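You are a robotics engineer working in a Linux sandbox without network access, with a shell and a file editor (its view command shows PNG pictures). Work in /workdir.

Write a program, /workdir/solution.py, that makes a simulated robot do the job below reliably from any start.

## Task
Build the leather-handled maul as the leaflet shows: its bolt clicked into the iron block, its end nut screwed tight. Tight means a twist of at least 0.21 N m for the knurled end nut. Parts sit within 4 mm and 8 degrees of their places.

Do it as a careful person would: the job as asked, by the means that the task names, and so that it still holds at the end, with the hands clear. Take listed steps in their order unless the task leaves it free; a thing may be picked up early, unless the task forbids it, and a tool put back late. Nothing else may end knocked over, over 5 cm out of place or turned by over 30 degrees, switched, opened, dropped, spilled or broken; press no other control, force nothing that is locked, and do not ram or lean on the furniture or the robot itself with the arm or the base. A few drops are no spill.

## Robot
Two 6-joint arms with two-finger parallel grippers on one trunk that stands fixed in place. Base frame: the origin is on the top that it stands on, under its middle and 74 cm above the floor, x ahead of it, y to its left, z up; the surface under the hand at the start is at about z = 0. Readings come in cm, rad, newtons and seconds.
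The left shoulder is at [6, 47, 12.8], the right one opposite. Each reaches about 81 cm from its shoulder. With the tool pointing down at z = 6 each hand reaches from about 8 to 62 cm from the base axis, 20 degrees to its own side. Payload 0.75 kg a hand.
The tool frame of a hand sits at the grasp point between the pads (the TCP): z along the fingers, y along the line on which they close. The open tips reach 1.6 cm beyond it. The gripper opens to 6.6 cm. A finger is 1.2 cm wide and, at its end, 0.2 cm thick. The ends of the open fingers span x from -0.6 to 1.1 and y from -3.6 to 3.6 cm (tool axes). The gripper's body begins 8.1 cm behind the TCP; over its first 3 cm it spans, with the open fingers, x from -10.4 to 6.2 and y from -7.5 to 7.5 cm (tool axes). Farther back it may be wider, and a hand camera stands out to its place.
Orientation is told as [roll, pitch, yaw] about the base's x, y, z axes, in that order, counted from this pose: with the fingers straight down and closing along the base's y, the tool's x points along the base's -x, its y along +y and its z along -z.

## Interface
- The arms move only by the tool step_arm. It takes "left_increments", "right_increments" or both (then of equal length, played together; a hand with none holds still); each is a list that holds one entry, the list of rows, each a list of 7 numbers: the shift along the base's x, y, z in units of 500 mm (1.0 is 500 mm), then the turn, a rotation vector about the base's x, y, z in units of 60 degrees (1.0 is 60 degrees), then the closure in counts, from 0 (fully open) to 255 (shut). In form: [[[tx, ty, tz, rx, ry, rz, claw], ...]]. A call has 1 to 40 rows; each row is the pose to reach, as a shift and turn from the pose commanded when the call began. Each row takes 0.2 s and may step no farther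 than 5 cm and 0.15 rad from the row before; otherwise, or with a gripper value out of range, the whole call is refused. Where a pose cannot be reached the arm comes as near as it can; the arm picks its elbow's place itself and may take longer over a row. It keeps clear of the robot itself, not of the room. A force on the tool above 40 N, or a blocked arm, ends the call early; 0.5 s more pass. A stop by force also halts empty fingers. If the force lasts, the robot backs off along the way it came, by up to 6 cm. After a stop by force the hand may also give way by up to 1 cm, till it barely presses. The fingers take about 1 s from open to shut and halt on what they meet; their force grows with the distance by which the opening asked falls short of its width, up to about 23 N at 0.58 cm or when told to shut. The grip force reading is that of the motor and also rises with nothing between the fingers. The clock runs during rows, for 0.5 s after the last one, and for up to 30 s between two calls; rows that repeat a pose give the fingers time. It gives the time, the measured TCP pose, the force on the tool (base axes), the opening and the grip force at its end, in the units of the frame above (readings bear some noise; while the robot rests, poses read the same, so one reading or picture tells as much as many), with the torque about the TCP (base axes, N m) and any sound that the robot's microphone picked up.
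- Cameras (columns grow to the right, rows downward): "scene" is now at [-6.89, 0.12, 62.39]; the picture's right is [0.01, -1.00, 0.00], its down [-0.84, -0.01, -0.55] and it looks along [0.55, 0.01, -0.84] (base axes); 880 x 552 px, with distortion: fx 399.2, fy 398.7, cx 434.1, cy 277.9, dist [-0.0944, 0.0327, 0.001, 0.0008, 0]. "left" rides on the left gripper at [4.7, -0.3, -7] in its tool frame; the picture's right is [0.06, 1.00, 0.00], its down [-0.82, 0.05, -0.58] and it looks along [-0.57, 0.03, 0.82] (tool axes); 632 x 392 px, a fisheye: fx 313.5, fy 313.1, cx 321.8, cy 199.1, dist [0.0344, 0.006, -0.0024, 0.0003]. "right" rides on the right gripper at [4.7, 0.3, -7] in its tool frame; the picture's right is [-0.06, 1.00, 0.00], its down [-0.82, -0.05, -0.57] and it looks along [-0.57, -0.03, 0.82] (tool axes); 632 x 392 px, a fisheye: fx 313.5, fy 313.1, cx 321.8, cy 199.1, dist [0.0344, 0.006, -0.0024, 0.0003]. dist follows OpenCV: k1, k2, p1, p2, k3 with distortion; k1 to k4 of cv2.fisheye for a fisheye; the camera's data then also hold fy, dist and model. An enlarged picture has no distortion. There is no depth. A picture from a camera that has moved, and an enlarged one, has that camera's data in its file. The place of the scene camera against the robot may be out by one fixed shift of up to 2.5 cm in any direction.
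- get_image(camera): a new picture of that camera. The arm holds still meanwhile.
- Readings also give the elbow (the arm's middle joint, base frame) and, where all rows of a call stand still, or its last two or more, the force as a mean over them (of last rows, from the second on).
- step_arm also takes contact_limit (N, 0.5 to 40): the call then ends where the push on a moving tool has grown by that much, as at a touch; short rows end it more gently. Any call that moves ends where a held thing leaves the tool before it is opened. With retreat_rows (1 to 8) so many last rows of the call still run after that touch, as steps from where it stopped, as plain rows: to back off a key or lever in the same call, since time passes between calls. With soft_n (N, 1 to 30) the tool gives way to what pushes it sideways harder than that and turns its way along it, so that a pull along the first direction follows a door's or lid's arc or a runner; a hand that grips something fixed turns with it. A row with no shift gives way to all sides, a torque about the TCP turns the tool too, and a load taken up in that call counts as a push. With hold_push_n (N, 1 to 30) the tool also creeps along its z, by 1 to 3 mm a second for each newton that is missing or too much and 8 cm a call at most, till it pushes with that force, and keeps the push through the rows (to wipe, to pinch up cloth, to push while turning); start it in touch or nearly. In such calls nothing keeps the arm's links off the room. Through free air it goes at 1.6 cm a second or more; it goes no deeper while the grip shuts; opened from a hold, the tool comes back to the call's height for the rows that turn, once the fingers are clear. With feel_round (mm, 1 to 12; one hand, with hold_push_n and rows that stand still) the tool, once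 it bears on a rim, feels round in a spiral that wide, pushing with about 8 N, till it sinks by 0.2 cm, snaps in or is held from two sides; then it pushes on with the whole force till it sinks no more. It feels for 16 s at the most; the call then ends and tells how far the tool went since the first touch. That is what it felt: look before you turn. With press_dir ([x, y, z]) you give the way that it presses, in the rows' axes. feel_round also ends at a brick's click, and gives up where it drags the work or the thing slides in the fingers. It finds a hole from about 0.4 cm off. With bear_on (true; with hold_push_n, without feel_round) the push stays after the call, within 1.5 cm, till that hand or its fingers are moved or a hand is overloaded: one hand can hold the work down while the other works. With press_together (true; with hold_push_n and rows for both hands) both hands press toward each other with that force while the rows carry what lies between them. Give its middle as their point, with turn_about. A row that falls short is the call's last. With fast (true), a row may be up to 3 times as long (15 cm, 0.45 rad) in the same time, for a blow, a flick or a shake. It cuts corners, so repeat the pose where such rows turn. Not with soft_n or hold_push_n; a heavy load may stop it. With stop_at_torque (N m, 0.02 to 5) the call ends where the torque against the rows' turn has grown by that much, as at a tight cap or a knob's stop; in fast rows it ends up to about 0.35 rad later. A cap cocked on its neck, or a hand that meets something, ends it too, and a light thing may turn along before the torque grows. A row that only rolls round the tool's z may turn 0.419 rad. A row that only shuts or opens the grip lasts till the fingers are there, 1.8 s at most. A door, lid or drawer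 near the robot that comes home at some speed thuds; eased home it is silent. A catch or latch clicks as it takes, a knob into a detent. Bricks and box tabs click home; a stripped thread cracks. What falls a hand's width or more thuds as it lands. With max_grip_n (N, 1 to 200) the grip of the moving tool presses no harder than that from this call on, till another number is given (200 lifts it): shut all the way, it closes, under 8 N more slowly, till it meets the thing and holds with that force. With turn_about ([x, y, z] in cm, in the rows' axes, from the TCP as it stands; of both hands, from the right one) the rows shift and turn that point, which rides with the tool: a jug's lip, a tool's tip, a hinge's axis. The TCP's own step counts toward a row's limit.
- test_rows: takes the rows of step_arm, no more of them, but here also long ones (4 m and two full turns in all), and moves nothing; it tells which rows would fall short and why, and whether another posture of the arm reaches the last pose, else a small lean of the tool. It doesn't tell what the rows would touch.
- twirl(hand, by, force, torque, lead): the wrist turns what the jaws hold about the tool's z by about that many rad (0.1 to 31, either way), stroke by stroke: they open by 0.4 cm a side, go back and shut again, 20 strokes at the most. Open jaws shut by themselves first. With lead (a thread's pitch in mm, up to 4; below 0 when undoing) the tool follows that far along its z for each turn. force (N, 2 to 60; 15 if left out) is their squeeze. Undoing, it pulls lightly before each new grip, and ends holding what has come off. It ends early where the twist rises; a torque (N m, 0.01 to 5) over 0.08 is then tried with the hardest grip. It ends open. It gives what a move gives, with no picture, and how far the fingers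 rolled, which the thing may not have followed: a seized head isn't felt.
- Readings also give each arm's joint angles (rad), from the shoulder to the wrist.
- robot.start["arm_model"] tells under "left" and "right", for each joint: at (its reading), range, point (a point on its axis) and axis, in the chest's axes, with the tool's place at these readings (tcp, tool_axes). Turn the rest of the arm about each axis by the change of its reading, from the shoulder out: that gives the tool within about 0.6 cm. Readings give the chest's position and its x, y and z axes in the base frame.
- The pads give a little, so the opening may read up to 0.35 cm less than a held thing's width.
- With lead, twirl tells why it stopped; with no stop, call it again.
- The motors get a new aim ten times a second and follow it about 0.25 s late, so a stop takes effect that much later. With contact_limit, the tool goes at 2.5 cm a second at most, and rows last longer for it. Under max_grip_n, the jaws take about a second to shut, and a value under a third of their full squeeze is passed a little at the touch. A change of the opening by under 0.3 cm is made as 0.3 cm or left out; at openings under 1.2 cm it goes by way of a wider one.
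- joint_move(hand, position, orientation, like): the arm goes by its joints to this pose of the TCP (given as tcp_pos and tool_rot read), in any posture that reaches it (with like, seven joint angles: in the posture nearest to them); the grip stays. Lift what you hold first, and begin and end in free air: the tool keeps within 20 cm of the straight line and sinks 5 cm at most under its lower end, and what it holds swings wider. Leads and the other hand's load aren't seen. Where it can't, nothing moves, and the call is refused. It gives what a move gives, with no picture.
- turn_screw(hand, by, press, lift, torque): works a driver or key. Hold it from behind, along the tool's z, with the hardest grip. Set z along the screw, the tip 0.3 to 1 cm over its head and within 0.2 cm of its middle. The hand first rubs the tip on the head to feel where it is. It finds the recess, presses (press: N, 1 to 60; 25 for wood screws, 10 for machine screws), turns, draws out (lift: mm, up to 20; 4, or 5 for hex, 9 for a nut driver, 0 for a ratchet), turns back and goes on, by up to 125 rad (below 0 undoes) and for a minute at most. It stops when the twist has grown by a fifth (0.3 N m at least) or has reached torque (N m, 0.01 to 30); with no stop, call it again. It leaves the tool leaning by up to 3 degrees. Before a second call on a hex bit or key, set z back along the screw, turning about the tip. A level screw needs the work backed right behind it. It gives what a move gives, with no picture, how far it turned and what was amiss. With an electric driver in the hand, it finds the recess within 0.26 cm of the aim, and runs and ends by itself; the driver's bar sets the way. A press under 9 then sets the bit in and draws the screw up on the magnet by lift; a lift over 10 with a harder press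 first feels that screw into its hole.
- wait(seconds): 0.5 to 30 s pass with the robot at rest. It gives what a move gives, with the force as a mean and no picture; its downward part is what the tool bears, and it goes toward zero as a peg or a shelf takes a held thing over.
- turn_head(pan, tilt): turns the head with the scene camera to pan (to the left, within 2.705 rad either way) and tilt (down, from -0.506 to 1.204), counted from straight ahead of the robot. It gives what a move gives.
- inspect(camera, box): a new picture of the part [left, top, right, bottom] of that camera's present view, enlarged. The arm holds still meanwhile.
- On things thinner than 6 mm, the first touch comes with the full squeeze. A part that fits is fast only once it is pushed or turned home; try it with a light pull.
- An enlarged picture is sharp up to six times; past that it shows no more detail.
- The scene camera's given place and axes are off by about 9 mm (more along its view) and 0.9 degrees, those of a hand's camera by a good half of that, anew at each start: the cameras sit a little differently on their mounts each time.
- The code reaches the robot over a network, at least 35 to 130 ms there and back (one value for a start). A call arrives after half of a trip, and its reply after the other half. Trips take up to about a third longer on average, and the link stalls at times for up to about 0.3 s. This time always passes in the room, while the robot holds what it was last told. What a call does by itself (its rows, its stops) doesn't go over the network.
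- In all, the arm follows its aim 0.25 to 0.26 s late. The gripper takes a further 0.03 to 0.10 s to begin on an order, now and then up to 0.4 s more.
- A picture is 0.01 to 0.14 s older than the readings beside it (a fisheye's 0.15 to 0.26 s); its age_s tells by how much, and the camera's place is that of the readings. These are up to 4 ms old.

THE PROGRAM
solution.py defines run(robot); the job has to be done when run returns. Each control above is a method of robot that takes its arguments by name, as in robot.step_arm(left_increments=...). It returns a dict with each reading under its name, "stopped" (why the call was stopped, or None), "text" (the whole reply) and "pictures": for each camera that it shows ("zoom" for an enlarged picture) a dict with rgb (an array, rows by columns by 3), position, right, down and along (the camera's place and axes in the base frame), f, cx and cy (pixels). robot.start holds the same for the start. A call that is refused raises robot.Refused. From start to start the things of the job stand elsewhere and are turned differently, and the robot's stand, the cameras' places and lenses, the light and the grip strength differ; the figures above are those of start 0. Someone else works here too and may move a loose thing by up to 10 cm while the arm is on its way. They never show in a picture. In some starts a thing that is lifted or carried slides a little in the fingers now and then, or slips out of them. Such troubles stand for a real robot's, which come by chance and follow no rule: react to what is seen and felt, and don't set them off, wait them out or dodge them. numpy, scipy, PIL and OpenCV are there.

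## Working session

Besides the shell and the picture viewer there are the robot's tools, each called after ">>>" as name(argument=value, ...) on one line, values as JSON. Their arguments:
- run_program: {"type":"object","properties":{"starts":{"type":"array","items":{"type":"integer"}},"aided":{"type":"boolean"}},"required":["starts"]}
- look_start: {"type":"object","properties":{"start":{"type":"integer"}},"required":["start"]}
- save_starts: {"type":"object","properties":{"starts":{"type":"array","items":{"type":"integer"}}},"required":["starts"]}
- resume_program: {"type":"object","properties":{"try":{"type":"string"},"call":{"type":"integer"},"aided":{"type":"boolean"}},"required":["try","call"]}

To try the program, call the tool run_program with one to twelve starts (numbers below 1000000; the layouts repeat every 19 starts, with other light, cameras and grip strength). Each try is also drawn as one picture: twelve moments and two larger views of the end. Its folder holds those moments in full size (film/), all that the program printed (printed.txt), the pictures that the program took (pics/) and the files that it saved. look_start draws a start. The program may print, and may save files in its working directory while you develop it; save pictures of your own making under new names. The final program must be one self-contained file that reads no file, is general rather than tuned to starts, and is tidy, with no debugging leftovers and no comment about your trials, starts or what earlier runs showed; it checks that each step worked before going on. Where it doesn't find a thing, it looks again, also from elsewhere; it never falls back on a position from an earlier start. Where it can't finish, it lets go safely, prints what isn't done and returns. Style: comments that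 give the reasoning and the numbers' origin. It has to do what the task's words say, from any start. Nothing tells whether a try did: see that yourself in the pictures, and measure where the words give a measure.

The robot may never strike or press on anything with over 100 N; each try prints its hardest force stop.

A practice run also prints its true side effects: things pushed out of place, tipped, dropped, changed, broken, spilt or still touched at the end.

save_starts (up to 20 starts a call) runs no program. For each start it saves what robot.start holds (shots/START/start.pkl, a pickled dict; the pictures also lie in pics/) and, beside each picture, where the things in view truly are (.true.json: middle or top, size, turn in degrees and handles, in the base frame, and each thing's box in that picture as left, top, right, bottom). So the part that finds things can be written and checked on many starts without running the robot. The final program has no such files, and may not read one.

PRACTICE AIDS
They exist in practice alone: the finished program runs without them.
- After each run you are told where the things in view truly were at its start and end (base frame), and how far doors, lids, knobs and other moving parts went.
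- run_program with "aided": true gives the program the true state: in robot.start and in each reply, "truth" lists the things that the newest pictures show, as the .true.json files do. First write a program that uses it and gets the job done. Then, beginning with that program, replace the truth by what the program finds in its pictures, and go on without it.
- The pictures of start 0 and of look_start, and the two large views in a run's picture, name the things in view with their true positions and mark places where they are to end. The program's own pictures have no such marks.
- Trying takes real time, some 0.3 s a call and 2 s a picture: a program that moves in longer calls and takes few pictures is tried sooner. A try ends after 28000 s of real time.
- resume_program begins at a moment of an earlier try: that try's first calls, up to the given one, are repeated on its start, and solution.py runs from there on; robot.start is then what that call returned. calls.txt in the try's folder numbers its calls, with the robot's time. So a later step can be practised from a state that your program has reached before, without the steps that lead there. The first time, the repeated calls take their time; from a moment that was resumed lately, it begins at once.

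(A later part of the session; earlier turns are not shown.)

View /workdir/tmp/a.png

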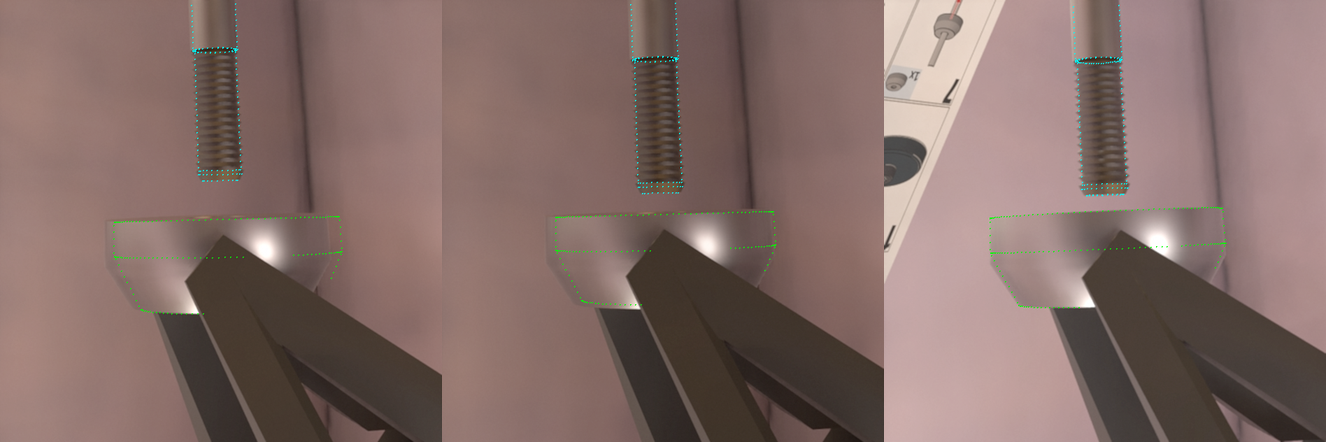

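```bash
cd /workdir && wc -l src/* && cat src/70_job.py
```

```text
   87 src/10_geometry.py
  120 src/20_shapes.py
  182 src/30_vision.py
  281 src/40_arm.py
  104 src/50_parts.py
   73 src/55_survey.py
  148 src/60_room.py
  653 src/70_job.py
   81 src/90_dev.py
 1729 total
# ------------------------------------------------------------ moving, looking


class Bench:
    """The two arms at the bench: moving about, finding things and taking them."""

    def __init__(self, robot):
        self.robot = robot
        self.arms = {}
        for side in ('left', 'right'):
            self.arms[side] = Arm(robot, side, self.arms)
        self.room = Room(self.arms)
        self.calibration = Calibration(self.arms)
        self.to_do = [BOLT, *STACK, NUT]
        self.block = None
        self.head_error = np.zeros(3)  # where the hands find a thing less where the head does
        self.holder, self.held, self.in_hand = None, None, np.eye(4)  # the arm, the thing, its pose in the tool
        self.watcher = None
        self.shyness = 0.0  # cm more to keep from the robot's body, after an arm has fallen short

    def other(self, arm):
        return next(other for other in self.arms.values() if other is not arm)

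    def nearest_first(self, place):
        return sorted(self.arms.values(), key=lambda arm: np.linalg.norm(place - arm.shoulder))

    # -- moving

    def check(self, arm, reply):
        """Raises if the part has left the fingers or the move was stopped."""
        if arm is self.holder and arm.opening < 2 * self.held.kind.radius - 0.7:
            self.let_go(arm)
            raise Trouble('the %s slipped out of the fingers' % self.held.kind.name)
        if reply['stopped']:
            self.shyness += 0.4 * ('fell short' in reply['stopped'])
            raise Trouble(reply['stopped'])
        return reply

    def go(self, arm, pose, opening=None):
        """Takes the hand to a pose by a free way."""
        if not arm.anchored:
            arm.anchor()
        goal = arm.solve(pose)
        path = None if goal is None else self.room.route(arm, goal)
        if path is None:
            raise Trouble('no free way for the %s arm' % arm.side)
        if arm is self.watcher:
            self.watcher = None
        return self.check(arm, arm.follow(path, opening=opening))

    def slide(self, arm, pose, speed=1.5, about=None, **options):
        """Takes the hand straight to a pose nearby."""
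        path = arm.line(pose, about=about)
        if path is None:
            raise Trouble('the %s arm cannot reach' % arm.side)
        return self.check(arm, arm.follow(path, speed, **options))

    def park(self, arm):
        """High up and to its own side, where the hand hides nothing from the head."""
        place = arm.shoulder * (1, 0.62, 0) + (16, 0, 31)
        if np.linalg.norm(arm.pose[:3, 3] - place) > 4:
            self.go(arm, frame(place, hand_axes(arm.bearing(place) / 2, 0.1)))

    def rise(self, arm, to):
        """Lifts a hand to a height, drawing it in if it is stretched out."""
        inward = unit((arm.shoulder - arm.pose[:3, 3]) * (1, 1, 0))
        for by in (0, 2, 4, 8):
            path = arm.line(moved(arm.pose, max(0, to - arm.pose[2, 3]) * UP + by * inward))
            if path is not None:
                return arm.follow(path)

    def withdraw(self, arm, by):
        """Draws an open hand back from what stood between its fingers."""
        path = arm.line(moved(arm.pose, -by * unit(arm.pose[:3, 2] * (1, 1, 0.5))))
        if path is not None:
            arm.follow(path, 2.0)

    def camera_on(self, arm, target, heading, tilt, distance, off_axis=0.38):
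        """The tool's pose with the target `distance` from the camera, `off_axis` rad from the tool's z."""
        axes = hand_axes(heading, tilt)
        local = arm.mount[:3, 3] + distance * np.array([-np.sin(off_axis), 0, np.cos(off_axis)])
        return frame(target - axes @ local, axes)

    def work_heading(self, arm, aside=0.5):
        """Half a radian off the arm's own line keeps its wrist bent all the way down the bolt."""
        bearing = arm.bearing(self.block.place)
        return bearing - aside * np.sign(bearing)

    # -- looking

    def head_view(self, x, y):
        """An enlarged view from the head of some 60 by 45 cm of the table."""
        wide = View(self.robot.start['pictures']['scene'])
        sight = np.array([x, y, 0]) - wide.eye
        self.robot.turn_head(pan=float(np.arctan2(sight[1], sight[0])),
                             tilt=float(min(1.2, np.arctan2(-sight[2], np.hypot(sight[0], sight[1])))))
        half = np.minimum(wide.focal * (0.42, 0.263), wide.centre - 20)
        box = [int(v) for v in (*(wide.centre - half), *(wide.centre + half))]
        return View(self.robot.inspect(camera='scene', box=box)['pictures']['zoom'])

    def survey(self):
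        """Finds the block and the parts that are still to go on, with the head."""
        for arm in self.arms.values():
            self.park(arm)
        wanted = [BLOCK] + self.to_do[self.holder is not None:]
        maul = [thing for thing in self.room.things if thing.kind is BOLT and BOLT not in self.to_do]
        solids = [(disc(3, 2, BOLT_TOP).corners() + thing.place * (1, 1, 0), 1.0) for thing in maul]
        found, best = [], []
        # Where the arms work best first, then the rest of what they reach.
        for x, y in ((31, 0), (28, -27), (28, 27), (6, -24), (6, 24), (17, 0), (42, -24), (42, 24), (26, -46), (26, 46)):
            view = self.head_view(x, y)
            for score, thing in things_in(view):
                thing.place[:2] += self.head_error[:2]
                hidden = thing.kind is not BLOCK and hidden_by(solids, view.eye, thing.place[None])[0]
                if np.hypot(*thing.place[:2]) < 62 and thing.place[0] < 52 and not hidden:
                    found.append((score, thing))
            best = []
            for score, thing in sorted(found, key=lambda entry: -entry[0]):
                if (sum(other.kind is thing.kind for _, other in best) < wanted.count(thing.kind)
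                        and not any(thing.overlaps(other) for _, other in best)):
                    best.append((score, thing))
            if sum(score > 0.6 for score, thing in best if thing.kind is not BLOCK or not maul) >= len(wanted) - len(maul):
                break
        note('survey', [(t.kind.name[:5], round(float(s), 2), t.place.round(1).tolist()) for s, t in best])
        block = next((thing for _, thing in best if thing.kind is BLOCK), self.block)
        if block is None:
            raise Trouble('the iron block is not to be seen')
        # The head is good to 2 cm or so; within that, the hands know better.
        if self.block is None or np.linalg.norm(block.place - self.block.place) > 2.5:
            self.block = block
            for thing in maul:
                thing.place[:2] = block.place[:2]
        self.room.things = [self.block, *maul, *(thing for _, thing in best if thing.kind is not BLOCK)]

    def see(self, arm, thing, reach, landmark=False):
        """Looks for a standing thing within `reach` of where it is believed; gives the view if it is there."""
        upright = frame(thing.place, rotation(yaw_of(thing.pose) * UP))
        view = arm.look(thing.points(), 0.7 * reach + 0.6)
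        if view is None:
            return None
        lean = 0.06 if reach > 2 else 0.02
        fit = find(view, thing.kind.shape, upright, [reach] * 3 + [lean, lean, 1e-3], reach, min(reach, 1.5),
                   arm.fingers(0.1), (24, 12, 6, 3, 2.5) if thing.kind is BLOCK else (12, 6, 3, 2.5))
        note('see', thing.kind.name, fit.support, difference(upright, fit.pose)[:3], 'z', fit.pose[2, 3] - thing.floor, 'lean', np.degrees(lean_of(fit.pose)))
        if fit.support < 0.4:
            return None
        self.calibration.add(arm, fit, thing.floor, landmark)
        thing.pose, view.pose = fit.pose, arm.pose @ arm.mount
        return view

    def see_block(self, arm, looks, landmark=False):
        """Looks at the block and its socket from several sides; gives the number of good looks."""
        seen = 0
        for aside, tilt, distance in ((0, 0.35, 24), (0.8, 0.6, 19), (0.5, 0.3, 28), (-0.6, 0.5, 27), (-0.7, 0.7, 19),
                                      (0.3, 0.6, 22), (-0.3, 0.45, 21)):
            poses = [self.camera_on(arm, self.block.place + 2 * UP, self.work_heading(arm, aside), tilt + more, distance)
                     for more in (0, 0.15, 0.3)]
            pose = next((pose for pose in poses if self.room.allows(arm, pose, 3)), None)
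            if pose is None or seen == looks:
                continue
            self.go(arm, pose, FULL_OPENING)
            view = self.see(arm, self.block, 4.5 if seen < 2 else 2.0, landmark)
            if view is not None:
                seen += 1
                starts = [self.block.pose @ frame(axes=rotation(yaw * UP)) for yaw in np.arange(6) * np.pi / 18]
                fit = max((Fit(view, hexagon(SOCKET_FLATS, BOSS_TOP), start, [0.04] * 3 + [0.003, 0.003, 0.15],
                               arm.fingers(0.1)) for start in starts), key=lambda fit: fit.support)
                note('socket', fit.support, np.degrees(wrap(yaw_of(fit.pose), np.pi / 3)))
                self.block.pose = frame(self.block.place, fit.pose[:3, :3])
        return seen

    def calibrate(self):
        """Finds where each hand truly is, and by how much the head is out."""
        self.calibration.forget_landmark()
        by_head = self.block.place - self.head_error
        for arm in self.nearest_first(self.block.place)[::-1]:
            self.park(self.other(arm))
            if self.see_block(arm, 5, landmark=True) < 3:
                raise Trouble('the %s hand does not find the block' % arm.side)
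            note('offsets', arm.side, np.degrees(arm.offsets), self.block.place)
        change = (self.block.place - by_head) * (1, 1, 0) - self.head_error
        self.head_error = self.head_error + change
        for thing in self.room.things:
            if thing is not self.block:
                thing.place[:] += change

    # -- taking

    def grasp_cost(self, arm, thing, heading, tilt):
        """How awkward a grasp is, with the way in and out; infinite if it cannot be made."""
        grasp = thing.kind.grasp(thing.pose, heading, tilt)
        joints = arm.solve(grasp)
        paths = [None] if joints is None else [arm.line(moved(grasp, shift), joints) for shift in (-6 * grasp[:3, 2], 7 * UP)]
        if any(path is None for path in paths):
            return np.inf
        path = np.vstack(paths)
        gaps = self.room.gaps(arm, path, thing.kind.opening, [thing], floor=-10).min(0)
        room, own = gaps[:-1].min(), gaps[-1] - self.shyness
        if room < 0.4 or own < 0.8:
            return np.inf
        slack = np.minimum(path - arm.limits[0], arm.limits[1] - path).min()
        return (2 * max(0, 2 - room) + 2.5 * max(0, 2.8 - own) + 5 * max(0, 0.6 - path[:, 4].min()) + 4 * max(0, 0.2 - slack)
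                + 0.5 * abs(wrap(heading - self.work_heading(arm))) + 0.3 * np.abs(path[:, 3]).max())

    def plan_grasp(self, arm, thing):
        """The heading and lean with which the arm takes a thing most easily; None if it cannot."""
        cost, *plan = min((2 * rank + self.grasp_cost(arm, thing, heading, tilt), heading, tilt)
                          for rank, tilt in enumerate(thing.kind.tilts)
                          for heading in arm.bearing(thing.place) + np.radians(np.r_[-160:-120:4, -120:120:15, 120:161:4]))
        note('plan', arm.side, thing.kind.name, cost, np.degrees(wrap(plan[0] - arm.bearing(thing.place))), np.degrees(plan[1]))
        return plan if cost < np.inf else None

    def watch(self, arm):
        """Sets a hand where its camera has the whole bolt in view, about square to the other's."""
        if arm is self.watcher:
            return
        self.park(self.other(arm))
        heading = self.work_heading(self.other(arm))
        poses = [self.camera_on(arm, self.block.place + 13 * UP, heading - apart * np.sign(heading), tilt, 25, 0.6)
                 for apart in (1.85, 1.6, 2.1) for tilt in (0.55, 0.75)]
        self.go(arm, next((pose for pose in poses if self.room.allows(arm, pose, 3)), poses[0]), FULL_OPENING)
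        self.watcher = arm

    def fetch(self, kind):
        """Takes a part of that kind with the nearer hand that can, the other one watching the bolt."""
        things = [thing for thing in self.room.things if thing.kind is kind]
        # Of two alike, first the one that is less cramped by an arm's foot.
        for thing in sorted(things, key=lambda thing: -min(26, *(np.linalg.norm(thing.place - arm.shoulder) for arm in self.arms.values()))):
            for arm in self.nearest_first(thing.place):
                self.watch(self.other(arm))
                plan = self.plan_grasp(arm, thing)
                if plan is not None:
                    return self.take(arm, thing, plan)
        raise Trouble('no %s stands within reach' % kind.name)

    def take(self, arm, thing, plan):
        kind = thing.kind

        def short_of_grasp(by):
            grasp = kind.grasp(thing.pose, *plan)
            return moved(grasp, -by * grasp[:3, 2])

        for _ in range(3):  # the plan was made for where the head saw the thing
            cost = self.grasp_cost(arm, thing, *plan)
            self.go(arm, short_of_grasp(6), FULL_OPENING)
            if self.see(arm, thing, 3.0) is None:
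                raise Trouble('the %s is not where it was' % kind.name)
            if self.grasp_cost(arm, thing, *plan) < cost + 1.5:
                break
            plan = self.plan_grasp(arm, thing)
            if plan is None:
                raise Trouble('the %s stands out of reach' % kind.name)
        self.slide(arm, short_of_grasp(3.0))
        if self.see(arm, thing, 0.8) is None:
            raise Trouble('the %s is not where it was' % kind.name)
        self.slide(arm, short_of_grasp(0), 1.0, opening=kind.opening)
        self.in_hand = np.linalg.inv(arm.pose) @ thing.pose
        miss = difference(short_of_grasp(0), arm.pose)[:3]
        arm.grip(0)
        note('took', kind.name, np.degrees(plan), 'miss', miss, 'gap', arm.opening, 'squeeze', self.robot.last[arm.side + '_finger_force'])
        if not -0.5 < arm.opening - 2 * kind.radius < 0.3:
            raise Trouble('the fingers missed the %s' % kind.name)
        self.holder, self.held = arm, thing
        self.room.things.remove(thing)
        heights = np.arange(kind.radius / 2, kind.height, max(kind.radius, 1.5))
        arm.load = np.c_[apply(self.in_hand, np.outer(heights, UP)), np.full(len(heights), kind.radius)]
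        self.slide(arm, moved(arm.pose, 7 * UP), 1.0)

    def let_go(self, arm):
        self.holder, arm.load = None, np.empty((0, 4))
        arm.grip(self.held.kind.opening)


# ------------------------------------------------------------------- building


class Job(Bench):
    def __init__(self, robot):
< truncated lines 290-383 >
...= 0]
                found.append(fit.support)
                if fit.support < 0.35:
                    continue
                # Blur widens or narrows an outline, which reads as 1 % of the distance.
                along = np.r_[0.01 * (poses[k][:3, 3] - view.eye), 0, 0, 0]
                weight = np.linalg.inv(fit.covariance + np.outer(along, along) + np.diag([1e-4] * 3 + [2e-5] * 3))
                rows = np.zeros((6, 18))
                rows[:, 6 * k:6 * k + 6], rows[:, 12:] = np.eye(6), np.eye(6) * (camera is not arm)
                information += rows.T @ weight @ rows
                pull += rows.T @ weight @ difference(poses[k], fit.pose)
        change = np.linalg.solve(information, pull).reshape(3, 6)
        part, post = (moved(guess, step[:3], step[3:]) for guess, step in zip(guesses, change))
        self.in_hand = np.linalg.inv(arm.pose) @ part
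        self.axis[arm.side] = post @ frame(-level * UP)
        self.axis[self.other(arm).side] = moved(self.axis[arm.side], apart + change[2, :3])
        relative = np.linalg.inv(post) @ part
        note('sight', np.array(found), 'rel', relative[:3, 3], 'lean', np.degrees(relative[:2, 2]).round(1), 'yaw', np.degrees(wrap(yaw_of(relative), np.pi / 3)).round(1), 'hand', self.in_hand[:3, 3], 'post', post[:3, 3])
        return relative if min(found) >= 0.35 else None

    def seated(self, kind):
        """Whether the watching hand finds the next part in its place on the bolt."""
        foot, camera = self.seat(kind), self.watcher
        pose = frame(apply(self.axis[camera.side], foot * UP))
        view = camera.look([pose[:3, 3] - UP, pose[:3, 3] + (kind.height + 1) * UP], kind.radius + 0.7)
        fit = find(view, kind.shape, pose, [0.3, 0.3, 0.7, 0.01, 0.01, 1e-3], 0.7, 0.5,
                   self.other(camera).fingers(0.3), (8, 4, 2.5))
        note('seat', kind.name, fit.support, difference(pose, fit.pose)[:3], truth(self.robot, kind.name.split()[0 if kind.shape is RING else -1] + (' l' if kind.shape is RING else ''), self.block.place))
        return fit.support > 0.4 and abs(fit.pose[2, 3] - foot) < 0.6

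    # -- putting on

    def enter(self, arm, held, fixed, level, depth, play, nudges, keyed=False):
        """Lines the held thing up within `play` over the fixed one, and lowers it `depth` into or onto it.

        The arm stops about 1 mm off its aim. So a thing that lands on the rim
        is slid toward the middle, with each of the forces `nudges` in turn.
        """
        for _ in range(5):
            reach, unseen = 0.8, 0
            for look in range(7):
                relative = self.sight(arm, held, fixed, level, reach)
                if relative is None:
                    reach, unseen = reach + 0.6, unseen + 1
                    if unseen == 3:
                        raise Trouble('the %s and its place are not both to be seen' % self.held.kind.name)
                    self.find_in_hand(arm, held)
                elif relative[2, 3] < 1.0 and np.hypot(*relative[:2, 3]) < play * (1 + look / 4):
                    break
                else:
                    reach = 0.3
                # It also stops up to 3 mm higher or lower than it should.
                self.slide(arm, self.on_axis(arm, level + (1.5 if relative is None else 0.5), keyed=keyed), 0.5)
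            inward = np.zeros(3)
            for nudge in (0, *nudges):
                self.slide(arm, self.on_axis(arm, level - max(depth, 0.6), keyed=keyed), 0.25, touching=True, push=nudge * inward)
                relative = self.sight(arm, held, fixed, level, 0.4)
                if self.height(arm) < level - depth / 2 and (relative is None or np.hypot(*relative[:2, 3]) < 0.2):
                    return
                note('BLOCKED')
                if relative is None or np.hypot(*relative[:2, 3]) > 0.4:
                    break
                inward = -unit(self.axis[arm.side][:3, :3] @ relative[:3, 3] * (1, 1, 0))
            self.slide(arm, moved(arm.pose, (level + 0.8 - self.height(arm)) * UP), 0.5)
        raise Trouble('the %s does not go on' % self.held.kind.name)

    def set_bolt(self, arm):
        held = [HEAD, shaft(HEAD_HEIGHT, 7)]
        fixed = [IRON.raised(-BOSS_TOP), BOSS.raised(-BOSS_TOP), hexagon(SOCKET_FLATS, 0)]
        self.find_in_hand(arm, held, np.arange(4) * np.pi / 12)
        # Of the six ways in which the head fits, the one that suits the arm.
        headings = heading_of(self.on_axis(arm, BOSS_TOP, keyed=True)) + np.arange(6) * np.pi / 3
        self.hover(arm, BOSS_TOP + 1.8, SOCKET_FLOOR - 1,
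                   sorted(headings, key=lambda heading: abs(wrap(heading - self.work_heading(arm)))))
        self.enter(arm, held, fixed, BOSS_TOP, 0.8, 0.07, (2, 3, 4, 4), keyed=True)
        arm.heard = []
        self.slide(arm, self.on_axis(arm, SOCKET_FLOOR + 0.1, keyed=True), 0.3, touching=True)
        # The catch takes some 17 N. If the fingers slide down the shank, they come to bear on the head.
        for push in (8, 14, 20, 24, 28, 28):
            if not arm.heard:
                self.slide(arm, arm.pose, touching=True, push=-push * UP)
                note('push', push, arm.heard, self.height(arm), arm.force, truth(self.robot, 'bolt'))
        clicked = bool(arm.heard)
        self.slide(arm, arm.pose, touching=True)
        if not clicked:
            raise Trouble('the bolt does not click')
        self.let_go(arm)
        self.room.things.append(Thing(BOLT, self.axis[arm.side] @ frame(SOCKET_FLOOR * UP)))
        self.withdraw(arm, 4.5)

    def onto_bolt(self, arm, bottom, depth):
        shapes = [self.held.kind.shape]
        self.hover(arm, BOLT_TOP + 2.2, bottom,
                   [self.work_heading(arm, aside) for aside in (0.5, 0.65, 0.35, 0.8, 0.2, -0.4, 0)])
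        self.find_in_hand(arm, shapes)
        self.enter(arm, shapes, self.post(BOLT_TOP), BOLT_TOP, depth, 0.07, (0, 0.7, 1))  # 3 N up there tip the block

    def thread(self, arm, kind):
        foot = self.seat(kind)
        self.onto_bolt(arm, self.lowest(arm, foot), 1.0)
        if kind is NYLON:
            self.slide(arm, self.on_axis(arm, foot + CORE.height + 0.7), 1.5)
            self.enter(arm, [kind.shape], [CORE.shape.raised(-CORE.height)], foot + CORE.height, 1.0, 0.1, (0, 1, 2))
        self.slide(arm, self.on_axis(arm, self.lowest(arm, foot)), 1.0, touching=True)
        note('lowered', self.height(arm) - foot, arm.opening)
        self.let_go(arm)
        self.withdraw(arm, kind.radius + 4)

    # -- the nut

    def swing(self, arm, height, aside, **options):
        """Turns the hand about the bolt, to `aside` from the arm's own line."""
        pose = self.on_axis(arm, height, arm.bearing(self.block.place) + aside)
        self.slide(arm, pose, 3.0, about=apply(arm.pose, self.in_hand[:3, 3]), **options)

    def can_swing(self, arm, half):
        headings = arm.bearing(self.block.place) + (half + 0.1) * np.array([-1, 1])
        return all(arm.solve(self.on_axis(arm, BOLT_TOP, heading)) is not None for heading in headings)

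    def start_nut(self, arm):
        """Sets the nut on the thread and, lightly pressed down, turns it back and then on till it holds."""
        height = BOLT_TOP - LEAD_IN
        self.onto_bolt(arm, height, LEAD_IN)
        half = next((half for half in (0.95, 0.8, 0.6) if self.can_swing(arm, half)), 0.4)
        for aside in (half, -half):
            self.swing(arm, height, aside, touching=True, push=-3 * UP)
            note('nut', aside, truth(self.robot, 'nut'))
        self.swing(arm, height, -half, touching=True)
        self.let_go(arm)
        self.withdraw(arm, 5)

    def steep_grip(self, half):
        """Chooses the arm and the least lean for strokes of `half` either way, and gives the arm.

        The fingertips' edges have to lie square across the nut. With the
        fingers' faces on it, their taper would pull the maul over as they slip.
        """
        for tilt in np.radians(np.arange(0, 41, 4)):
            axes = hand_axes(0, tilt)
            self.in_hand = np.linalg.inv(frame(0.8 * UP - axes @ FINGER_END, axes))
            for arm in self.nearest_first(self.block.place):
                if self.can_swing(arm, half):
                    note('steep', arm.side, np.degrees(tilt))
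                    return arm
        raise Trouble('no arm reaches the nut')

    def over_nut(self, arm, gap):
        """A pose with the fingertips clear over the nut; the hand leans more if it has to, to get that high."""
        pose = self.on_axis(arm, self.stack_top() + gap + 3, arm.bearing(self.block.place))
        poses = [moved(pose, turn=-more * pose[:3, 1], about=apply(pose, FINGER_END)) for more in (0, 0.1, 0.2, 0.35)]
        return next((pose for pose in poses if arm.solve(pose) is not None), poses[-1])

    def find_nut(self, arm, gap, reach):
        """Finds the top of the maul from above; gives the gap under the nut, which was about `gap`."""
        level = self.stack_top()
        pose = frame(apply(self.axis[arm.side], level * UP))
        view = arm.look([pose[:3, 3] - UP, pose[:3, 3] + 2.5 * UP], 2 + reach)
        fits = [(find(view, Group(*self.post(level)[:-1], NUT.shape.raised(under)), pose, [reach] * 3 + [0.01, 0.01, 1e-3],
                      reach, reach, arm.fingers(0.08), (10, 5, 3, 2.5)), under)
                for under in np.unique(np.maximum(gap + np.array([-0.07, 0, 0.07]), 0))]
        fit, gap = max(fits, key=lambda entry: entry[0].support)
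        note('nut seen', [round(float(f.support), 2) for f, _ in fits], 'gap', gap, difference(pose, fit.pose)[:3], truth(self.robot, 'nut'))
        if fit.support < 0.3:
            raise Trouble('the nut is not to be seen on the bolt')
        self.axis[arm.side] = frame(fit.pose[:3, 3] - level * UP)
        return gap

    def felt_twist(self, arm):
        """The twist on the nut, from the last joint's torque less that joint's own friction."""
        return -(arm.torque @ arm.pose[:3, 2]) / -arm.pose[2, 2] - WRIST_FRICTION

    def screw(self, half, steps, gap, finished):
        """Turns the nut on in strokes of `half` either way till finished(gap, twists); gives the gap."""
        arm = self.steep_grip(half)
        self.park(self.other(arm))
        self.go(arm, self.over_nut(arm, gap), 5.0)
        gap = self.find_nut(arm, gap, 1.0)
        self.slide(arm, self.on_axis(arm, self.stack_top() + gap + 0.3), 1.0)
        twists = []
        while not finished(gap, twists):
            self.swing(arm, self.stack_top() + gap, half)
            gap = self.find_nut(arm, gap, 0.4)
            off = (np.linalg.inv(self.axis[arm.side]) @ arm.pose @ self.in_hand)[:3, 3] - (self.stack_top() + gap) * UP
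            if np.hypot(*off[:2]) > 0.2 or abs(off[2]) > 0.35:
                self.swing(arm, self.stack_top() + gap, half)
            arm.grip(0)
            if abs(arm.opening - 2 * NUT.radius) > 0.4:
                raise Trouble('the fingers missed the nut')
            gap, felt = max(0, gap - PITCH * half / np.pi), []
            for aside in np.linspace(half, -half, steps + 1)[1:]:
                self.swing(arm, self.stack_top() + gap, aside, touching=True)
                felt.append(self.felt_twist(arm))
            twists.append(max(felt))
            note('stroke', 'off', off, 'felt', np.array(felt), [(t[1]) for n in ('nut', 'pommel', 'iron') for t in truth(self.robot, n)], self.robot.last[arm.side + '_finger_force'])
            arm.grip(4.6)
        self.twist = max([self.twist] + twists)
        self.slide(arm, self.over_nut(arm, gap), about=apply(arm.pose, FINGER_END))
        return gap

    def tighten(self):
        gap = BOLT_TOP - LEAD_IN - self.stack_top()
        gap = self.screw(0.95, 1, gap, lambda gap, twists: len(twists) > 24 or gap < 0.01 or max(twists, default=0) > 0.13)
        checkpoint(self, 'rundown')
        self.screw(0.6, 8, gap, lambda gap, twists: len(twists) > 10 or sum(twist > 0.13 for twist in twists) >= 3)

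    # -- the whole

    def recover(self):
        """Gets the hands clear, keeping hold of a part, and looks round again."""
        for arm in self.arms.values():
            if arm is self.holder:
                self.rise(arm, arm.pose[2, 3] + (5 if BOLT in self.to_do else max(0, BOLT_TOP + 2 - self.height(arm))))
            elif arm is not self.watcher and arm.pose[2, 3] < 27:
                arm.grip(FULL_OPENING)
                self.withdraw(arm, 6)
        block = self.block
        self.survey()
        if self.axis and (self.block is not block or BOLT in self.to_do):
            free = self.other(self.holder) if self.holder else self.nearest_first(self.block.place)[0]
            if self.see_block(free, 2):
                self.set_axis()

    def persist(self, step):
        """Runs a step; after trouble, looks round and runs it again, up to five times."""
        for attempt in range(6):
            try:
                if attempt:
                    self.recover()
                return step()
            except Trouble as trouble:
                print('Trouble: %s.' % trouble)
                note('TROUBLE', trouble)
                last = trouble
        raise last

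    def prepare(self):
        for arm in self.arms.values():
            if not arm.mounted:
                arm.find_mount(self.robot.get_image(camera=arm.side)['pictures'][arm.side])
        if self.block is None:
            self.survey()
        self.calibrate()
        self.set_axis()

    def fit_next(self):
        kind = self.to_do[0]
        # A part that left the fingers on the bolt may have slid down to its place.
        if self.holder is None and self.threading:
            self.watch(self.other(self.threading))
        if self.holder is not None or not self.threading or not self.seated(kind):
            self.threading = None
            if self.holder is None:
                self.fetch(kind)
            arm = self.holder
            self.watch(self.other(arm))
            if kind is BOLT:
                self.set_bolt(arm)
            elif kind is NUT:
                self.start_nut(arm)
            else:
                self.threading = arm
                self.thread(arm, kind)
                if not self.seated(kind):
                    raise Trouble('the %s is not in its place' % kind.name)
        if self.threading:
            self.stack.append((kind, self.seat(kind)))
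        self.threading = None
        self.to_do.pop(0)

    def build(self):
        if not self.axis:
            for arm in self.arms.values():
                arm.find_mount(self.robot.start['pictures'][arm.side])
                self.rise(arm, 28)  # over all that may stand on the table
            self.persist(self.prepare)
            checkpoint(self, 'cal')
        while self.to_do:
            self.persist(self.fit_next)
            checkpoint(self, 'left%02d' % len(self.to_do))
        self.persist(self.tighten)
        for arm in self.arms.values():
            self.park(arm)
```

```bash
cd /workdir && cat src/40_arm.py src/50_parts.py
```

```text
# ---------------------------------------------------------------------- arms

JOINTS = [0, 1, 3, 4, 5, 6]  # the third of the seven readings is no joint
FULL_OPENING = 6.6
# Friction leaves each joint this far behind its command (rad), as read after moves both ways.
FRICTION_LAG = np.array([2.5, 11.0, 8.0, 3.0, 2.5, 3.0]) * 1e-3
STIFFNESS = np.array([130.0, 265, 227, 65, 140, 15])  # N m/rad: the force readings against the joints' give
WRIST_FRICTION = 0.04  # N m: what the last joint's torque reads when it turns freely
SAG = 0.3e-3  # rad by which a joint sinks for each cm that the hand's weight stands out from it
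FINGER_END = np.array([0.4, 0.0, 1.575])  # midway between the fingertips, tool axes
TIP_CORNER = np.array([0.887, 0.0, 1.575])  # the tips' corner on the camera's side: the lowest of a leaning hand


class Trouble(Exception):
    """A step didn't work out."""


def finger_corner(opening, side, back, camera_side, outer):
    """A point on a finger's long edge, `back` from its tip; the tapers are measured in pictures."""
    x = TIP_CORNER[0] + 0.204 * back if camera_side else -0.088 - 0.362 * back
    y = opening / 2 + (0.205 + 0.42 * back if outer else 0.1 * back)
    return x, side * y, TIP_CORNER[2] - back


def finger_corners(opening, side, backs):
    return np.array([finger_corner(opening, side, back, camera_side, outer)
                     for back in backs for camera_side in (0, 1) for outer in (0, 1)])


def finger_edges(opening):
    """The three edges of each finger that the hand's camera sees against the room."""
    ends = (((0, 0, 0), (4.5, 0, 0)), ((0, 0, 0), (0, 1, 0)), ((0, 1, 1), (4, 1, 1)))
    return Lines([[finger_corner(opening, side, *end) for end in pair] for side in (1, -1) for pair in ends])


def hand_balls(opening):
    """Balls (x, y, z, radius) that fill the hand: fingers, rail, camera, housing and wrist."""
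    fingers = np.vstack([finger_corners(opening, side, (0, 1.5, 3, 5, 7)) for side in (1, -1)])
    rail = [(x, y, -8.5, 1.7) for x in (-1.2, 1.2) for y in (-6.2, -3.1, 0, 3.1, 6.2)]
    body = [(4.95, 0, -8.3, 1.35), (-9.2, 0, -10.9, 3.0), (-4.5, 0, -10.5, 2.0),
            (0, 0, -13, 3.2), (0, 0, -17, 3.2), (0, 0, -20, 3.8)]
    return np.vstack([np.c_[fingers, np.zeros(len(fingers))], rail, body])


class Arm:
    """One arm: where its hand truly is, and how to bring it somewhere.

    The joint readings are off by constant angles, `offsets`; poses given to
    or by an arm are true ones, joint angles are those that it reads.
    """

    def __init__(self, robot, side, arms):
        self.robot, self.side, self.arms = robot, side, arms
        start = robot.start
        model = start['arm_model'][side]
        chest = frame(start['chest position'], np.array(start['chest axes']).T)
        self.axes = unit(np.array(model['axis'])[JOINTS]) @ chest[:3, :3].T
        self.points = apply(chest, np.array(model['point'])[JOINTS])
        self.shoulder = self.points[1]
        self.twists = np.zeros((6, 4, 4))
        self.twists[:, :3, :3] = [np.cross(np.eye(3), axis) for axis in self.axes]
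        self.twists[:, :3, 3] = np.cross(self.points, self.axes)
        self.home = np.array(model['at'])[JOINTS]
        self.home_pose = chest @ frame(model['tcp'], np.array(model['tool_axes']).T)
        self.limits = np.array(model['range'])[JOINTS].T + [[0.04], [-0.04]]
        self.offsets = np.zeros(6)
        self.read(start)
        self.command = self.joints.copy()
        self.bias = np.zeros(6)  # where the joints rest against their command, friction and sag apart
        self.lag = FRICTION_LAG
        self.anchored, self.mounted = False, False
        self.heard = []
        self.claw = 0.0
        self.strain = np.zeros(6)  # how far the command lies beyond the joints so as to push
        self.load = np.empty((0, 4))  # balls that fill what the hand holds, tool axes
        self.wide = View(start['pictures'][side])
        read_axes = Rotation.from_euler('xyz', start[side + '_tool_rot']).as_matrix() @ FINGERS_DOWN
        self.mount = np.linalg.inv(frame(start[side + '_tcp_pos'], read_axes)) @ self.wide.pose

    def read(self, reply):
        self.joints = np.array(reply[self.side + '_joint angles'])[JOINTS]
        self.opening = reply[self.side + '_finger_gap']
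        self.force = np.array(reply[self.side + '_wrist_force'])
        self.torque = np.array(reply[self.side + '_ft_torque'])

    # -- kinematics

    def links(self, angles):
        """How each link has moved from its home pose, for one or many sets of true angles."""
        change = (angles - self.home)[..., None, None]
        links = np.eye(4) + np.sin(change) * self.twists + (1 - np.cos(change)) * (self.twists @ self.twists)
        for j in range(1, 6):
            links[..., j, :, :] = links[..., j - 1, :, :] @ links[..., j, :, :]
        return links

    def pose_at(self, joints):
        return self.links(joints + self.offsets)[..., 5, :, :] @ self.home_pose

    @property
    def pose(self):
        return self.pose_at(self.joints)

    def jacobian(self, joints, point):
        links = self.links(joints + self.offsets)
        axes = np.einsum('jab,jb->ja', links[:, :3, :3], self.axes)
        points = np.einsum('jab,jb->ja', links[:, :3, :3], self.points) + links[:, :3, 3]
        return np.vstack([np.cross(axes, point - points).T, axes.T])

    def bearing(self, place):
        return np.arctan2(place[1] - self.shoulder[1], place[0] - self.shoulder[0])

    def solve(self, pose, near=None):
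        """Joint readings for a pose, or None. The wrist always bends the same way, and never
        by under 0.2 rad: when it is straight, a small move swings two joints round."""
        joints = np.array(self.home if near is None else near, float)
        weight = np.array([1, 1, 1, 20, 20, 20.0])  # a turn counts by the hand's length
        for _ in range(80):
            here = self.pose_at(joints)
            error = weight * difference(here, pose)
            if np.abs(error).max() < 2e-3:
                break
            jacobian = weight[:, None] * self.jacobian(joints, here[:3, 3])
            step = np.linalg.solve(jacobian.T @ jacobian + 0.3 * np.eye(6), jacobian.T @ error)
            joints += step * min(1, 0.4 / np.abs(step).max())
        else:
            return None
        if joints[4] < 0:
            joints[3:] = (joints + self.offsets)[3:] * (1, -1, 1) + (np.pi, 0, np.pi) - self.offsets[3:]
        joints = wrap(joints)
        inside = (joints > self.limits[0]).all() and (joints < self.limits[1]).all()
        return joints if inside and joints[4] > 0.2 and joints[2] < 2.95 else None

    def line(self, end, start=None, about=None):
        """Joint readings along a straight move of the TCP, or of a point that rides with it."""
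        path = [self.joints if start is None else start]
        begin = self.pose_at(path[0])
        about = begin[:3, 3] if about is None else about
        turn = difference(begin, end)[3:]
        shift = apply(end @ np.linalg.inv(begin), about) - about
        count = int(max(np.linalg.norm(shift) / 1.5, np.linalg.norm(turn) / 0.06)) + 1
        for share in np.arange(1, count + 1) / count:
            joints = self.solve(moved(begin, share * shift, share * turn, about), path[-1])
            if joints is None or np.abs(joints - path[-1]).max() > 0.5:
                return None
            path.append(joints)

    def balls(self, joints, opening=None):
        """Balls that fill the forearm, the hand and its load, for many sets of joint readings."""
        links = self.links(np.atleast_2d(joints) + self.offsets)
        forearm = np.linspace(self.points[2], self.points[4], 7)[:-1]
        hand = np.vstack([hand_balls(self.opening if opening is None else opening), self.load])
        groups = (links[:, 2], forearm), (links[:, 5], apply(self.home_pose, hand[:, :3]))
        centres = np.concatenate([np.einsum('nab,kb->nka', link[:, :3, :3], points) + link[:, None, :3, 3]
                                  for link, points in groups], 1)
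        return centres, np.r_[np.full(len(forearm), 4.0), hand[:, 3]]

    def fingers(self, margin):
        """The fingers as solids that hide things from a camera."""
        return [(apply(self.pose, finger_corners(self.opening, side, (0, 7))), margin) for side in (1, -1)]

    # -- motion

    def follow(self, path, speed=3.0, opening=None, touching=False, push=(0, 0, 0), **options):
        """Runs along joint readings at `speed` cm a row, easing in and out; gives the reply.

        Each joint is commanded its friction lag beyond where it is to go, so
        that it gets there. What then remains is taken as the arm's sag, unless
        the hand is `touching` something. `push` is a force for the fingertips to end with.
        """
        if opening is not None:
            self.claw = float(np.clip(255 * (1 - opening / FULL_OPENING), 0, 255))
        poses = self.pose_at(path)
        steps = np.array([difference(a, b) for a, b in zip(poses, poses[1:])])
        # A row's limits are 5 cm and 0.15 rad; 1.3 is the peak speed of the easing over the mean.
        cost = np.max([np.linalg.norm(steps[:, :3], axis=1) / speed, np.linalg.norm(steps[:, 3:], axis=1) / 0.11,
                       np.abs(np.diff(path, axis=0)).max(1) / 0.16], axis=0)
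        marks = np.r_[0, np.cumsum(cost + 1e-9)]
        time = np.linspace(0, 1, int(1.3 * marks[-1]) + 2)[1:]
        eased = (time - 0.3 * np.sin(2 * np.pi * time) / (2 * np.pi)) * marks[-1]
        aims = np.array([np.interp(eased, marks, column) for column in path.T]).T
        # A command that merely lies lower would also push sideways; this one pushes just as asked.
        strain = push @ self.jacobian(path[-1], apply(poses[-1], FINGER_END))[:3] / 100 / STIFFNESS
        sags = [self.sag(path[0]), self.sag(path[-1])]
        place, way, commands = self.joints, np.zeros(6), [self.command - self.strain]
        for aim, share in zip(aims, eased / marks[-1]):
            moves = np.abs(aim - place) > 3e-4
            way, place = np.where(moves, np.sign(aim - place), way), np.where(moves, aim, place)
            middle = place - self.bias - (1 - share) * sags[0] - share * sags[1]
            kept = np.clip(commands[-1], middle - self.lag, middle + self.lag)
            commands.append(np.where(moves, middle + way * self.lag, kept))
        # Two rows at rest let the arm arrive; a sideways push builds up slowly, over five more.
        slow = 5 * bool(np.any(push[:2]))
        commands = commands[1:] + commands[-1:] * (2 + slow)
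        shares = np.interp(np.arange(len(commands)), [-1, 2 + slow], [0, 1])[:, None]
        commands, self.strain = list(commands + shares * strain + (1 - shares) * self.strain), strain
        for first in range(0, len(commands), 40):
            reply = self.send(commands[first:first + 40], **options)
            if reply['stopped']:
                return reply
        note('    moved', self.side[0], 'miss', (self.joints - path[-1]) * 1e3, 'way', way, difference(poses[-1], self.pose)[:3], 'F', self.force)
        if not touching:
            # A fast move ends anywhere in the friction's play, so it teaches less.
            miss = (self.joints - path[-1]) * np.abs(way) * (0.5 if speed < 2 else 0.2)
            self.bias = self.bias + miss
            self.lag = np.clip(self.lag - 0.4 * way * miss, 0.6 * FRICTION_LAG, 1.7 * FRICTION_LAG)
        return reply

    def sag(self, joints):
        return -SAG * self.jacobian(joints, apply(self.pose_at(joints), (-1.5, 0, -11.5)))[2]

    def anchor(self):
        """Makes the command known. Rows count from it, and at the start or after a stop it can only
        be guessed; joint_move sets it outright. Needs free air."""
        command = self.joints - self.sag(self.joints)
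        pose = self.pose_at(command - self.offsets)
        angles = Rotation.from_matrix(pose[:3, :3] @ FINGERS_DOWN).as_euler('xyz')
        try:
            reply = self.robot.joint_move(hand=self.side, position=pose[:3, 3].tolist(), orientation=angles.tolist(),
                                          like=np.insert(command, 2, 0).tolist())
        except self.robot.Refused:
            return
        self.command, self.bias, self.anchored = command, np.zeros(6), True
        self.heed(reply)

    def send(self, commands, **options):
        poses = self.pose_at(np.array([self.command, *commands]) - self.offsets)  # as the robot reckons them
        units = np.repeat([50.0, np.radians(60)], 3)
        rows = [[*map(float, difference(poses[0], pose) / units), self.claw] for pose in poses[1:]]
        try:
            reply = self.robot.step_arm(**{self.side + '_increments': [rows]}, **options)
        except self.robot.Refused as refusal:
            self.lose_command()
            raise Trouble(str(refusal))
        self.command = commands[-1]
        self.heed(reply)
        return reply

    def heed(self, reply):
        for arm in self.arms.values():
            arm.read(reply)
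        if reply.get('heard'):
            self.heard.append(reply['heard'])
        if not reply['stopped'] and 'out of reach' in reply['text']:
            reply['stopped'] = 'the %s arm fell short' % self.side
        if reply['stopped']:
            self.lose_command()

    def lose_command(self):
        """A call that stopped or fell short leaves the command about where the arm rests."""
        self.command, self.anchored, self.strain = self.joints - self.bias - self.sag(self.joints), False, np.zeros(6)

    def grip(self, opening):
        self.claw = float(np.clip(255 * (1 - opening / FULL_OPENING), 0, 255))
        return self.send([self.command] * 2)

    # -- the hand's camera

    def look(self, points, margin):
        """An enlarged view of the points and `margin` cm around them; None if they are out of sight."""
        self.wide.pose = self.pose @ self.mount
        pixels = self.wide.project(points)
        size = np.array(self.wide.rgb.shape[1::-1])
        if not self.wide.inside(pixels.mean(0), -20):
            return None
        pad = margin * self.wide.focal[0] / np.linalg.norm(np.mean(points, 0) - self.wide.eye)
        low, high = np.maximum(pixels.min(0) - pad, 0), np.minimum(pixels.max(0) + pad, size)
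        half = np.clip((high - low).max() / 2, size[0] / 12, size[1] / 2 - 1)  # sharp up to six times
        middle = np.clip((low + high) / 2, half, size - half)
        box = [int(v) for v in (*(middle - half), *(middle + half))]
        return View(self.robot.inspect(camera=self.side, box=box)['pictures']['zoom'], self.wide.pose)

    def find_mount(self, picture):
        """Places the camera on the hand by the fingers in its picture."""
        fit = find(View(picture, self.mount), finger_edges(self.opening), np.eye(4),
                   [0.4] * 3 + [0.008] * 3, reach=1.4, depth=2.5, reaches=(10, 6, 4, 2.5))
        note('mount', self.side, fit.support, fit.pose[:3, 3])
        if fit.support > 0.7:
            self.mount, self.mounted = np.linalg.inv(fit.pose) @ self.mount, True


# --------------------------------------------------------------------- parts
# Sizes as measured in enlarged pictures; each frame sits in the middle of the underside.

TRAY_FLOOR = 0.4
TRAY_RIM = 1.7
BOSS_TOP, SOCKET_FLOOR = 3.5, 2.2
BOLT_LENGTH, BOLT_RADIUS, HEAD_HEIGHT = 20.5, 0.5, 1.3
BOLT_TOP = SOCKET_FLOOR + BOLT_LENGTH
STACK_FOOT = 3.6  # the first plate's underside
PITCH, LEAD_IN = 0.15, 0.2  # of the thread, and how far the nut slips on before that takes
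TIGHT = 0.21  # N m


def disc(radius, bottom, top):
    return Turned([(0, bottom), (radius, bottom), (radius, top), (0, top)])


def shaft(bottom, top=BOLT_LENGTH):
    """The bolt between two heights. Its last 2.7 cm are threaded, which makes it a little thinner."""
    thread = BOLT_LENGTH - 2.7
    profile = [(BOLT_RADIUS, z) for z in (bottom, min(top, thread)) if bottom < thread]
    if top > thread:
        profile += [(0.46, max(bottom, thread)), (0.46, top - 0.2), (0.48, top - 0.12), (0.38, top), (0, top)]
    return Turned(profile)


IRON = Turned([(0, 0), (5.9, 0), (6.2, 0.3), (6.2, 1.9), (5.9, SOCKET_FLOOR), (0, SOCKET_FLOOR)])
BOSS = disc(1.8, SOCKET_FLOOR, BOSS_TOP)
SOCKET_FLATS = 1.76
HEAD = Prism(1.7, HEAD_HEIGHT)
CUP = Turned([(0, 0), (1.4, 0), (1.4, 1.3), (1.1, 1.3), (1.1, 1.29)])


class Kind:
    """A kind of part: its shape, its colour, and how a hand takes it.

    `colour` is red over green, green over blue, and green over a tray's, on
    the circle `face` (radius, height) of its top.
    `hold` is the height of the fingertips' lowest corner over its underside.
    `tilts` are the leans of the hand (degrees), the best first. The bolt has
    to pass in front of the hand, and clears its housing from 55 degrees on;
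    flat parts allow no such lean, or the hand's camera would meet the tray.
    """

    def __init__(self, name, shape, colour, face, hold, tilts, radius=None, height=None):
        self.name, self.shape, self.colour, self.face = name, shape, colour, face
        self.hold, self.tilts = hold, np.radians(tilts)
        self.radius = shape.radius if radius is None else radius
        self.height = shape.height if height is None else height
        self.opening = min(FULL_OPENING, 2 * self.radius + 1.8)  # of the fingers that go round it

    def grasp(self, pose, heading, tilt):
        """The tool's pose for taking the part that stands at `pose`.

        The jaws close in toward their tips, so they touch a little beyond
        the part's axis; that is where the tips' corner goes.
        """
        axes = hand_axes(heading, tilt)
        ahead = (0.1 + 0.07 * self.radius) * np.array([np.cos(heading), np.sin(heading), 0])
        return frame(pose[:3, 3] + ahead + self.hold * UP - axes @ TIP_CORNER, axes)


BRASS = 1.47, 2.05, 1.0
RING = tube(1.7, 1.6, 0.04, grooves=(0.4, 0.8, 1.2))
BLOCK = Kind('iron block', Group(IRON, BOSS), (0.94, 0.95, 1.0), (4.5, 2.2), 0, [], 6.2, BOSS_TOP)
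BOLT = Kind('bolt', Group(CUP, shaft(HEAD_HEIGHT, 6)), (1.03, 0.99, 1.0), (1.25, 1.3), 2.3, [55],
            BOLT_RADIUS, BOLT_LENGTH)
PLATE = Kind('end plate', tube(2.6, 0.9, 0.1), BRASS, (1.8, 0.9), 0.15, [47, 38, 30])
CORE = Kind('core weight', tube(1.55, 5.4, 0.2), (1.19, 1.02, 1.2), (1.0, 5.4), 2.0, [55])
NYLON = Kind('nylon head', tube(2.8, 5.6, 0.2, bore=1.6), (1.07, 1.08, 2.9), (2.1, 5.6), 2.0, [55])
FERRULE = Kind('ferrule', bored([(2.2, 0), (2.2, 0.6), (1.7, 1.5)]), (1.1, 1.03, 1.35), (1.2, 1.5), 0.12, [45, 38, 30])
TAN = Kind('tan ring', RING, (1.39, 1.77, 1.7), (1.2, 1.6), 0.35, [45, 38, 30])
BLACK = Kind('black ring', RING, (1.18, 1.05, 0.48), (1.2, 1.6), 0.35, [45, 38, 30])
RED = Kind('red ring', RING, (3.5, 1.1, 0.46), (1.2, 1.6), 0.35, [45, 38, 30])
POMMEL = Kind('pommel', bored([(1.7, 0), (2, 0.4), (2, 1.2), (1.9, 1.3)]), BRASS, (1.3, 1.3), 0.35, [45, 38, 30])
NUT = Kind('end nut', Turned([(0, 0), (1.45, 0), (1.45, 1.6), (1.15, 1.9), (0, 1.9)]), BRASS, (1.2, 1.6),
           0.4, [45, 38, 30])

# The leaflet's steps 3 to 13, from the block up.
STACK = [PLATE, CORE, NYLON, PLATE, FERRULE, TAN, BLACK, RED, BLACK, TAN, POMMEL]
KINDS = [BLOCK, BOLT, *STACK, NUT]


class Thing:
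    """A part where it was last seen."""

    def __init__(self, kind, pose):
        self.kind, self.pose = kind, pose
        self.floor = pose[2, 3]  # the height of what it stands on

    @property
    def place(self):
        return self.pose[:3, 3]

    def overlaps(self, other):
        apart = np.linalg.norm((self.place - other.place)[:2])
        return apart < max(self.kind.radius, 1.4) + max(other.kind.radius, 1.4) - 0.3

    def points(self):
        """Corners of a box round its lowest 6 cm, to aim a camera at."""
        r, h = max(self.kind.radius, 1.4), min(self.kind.height, 6)
        return apply(self.pose, [(x, y, z) for x, y in ((r, 0), (0, r), (-r, 0), (0, -r)) for z in (0, h)])
```

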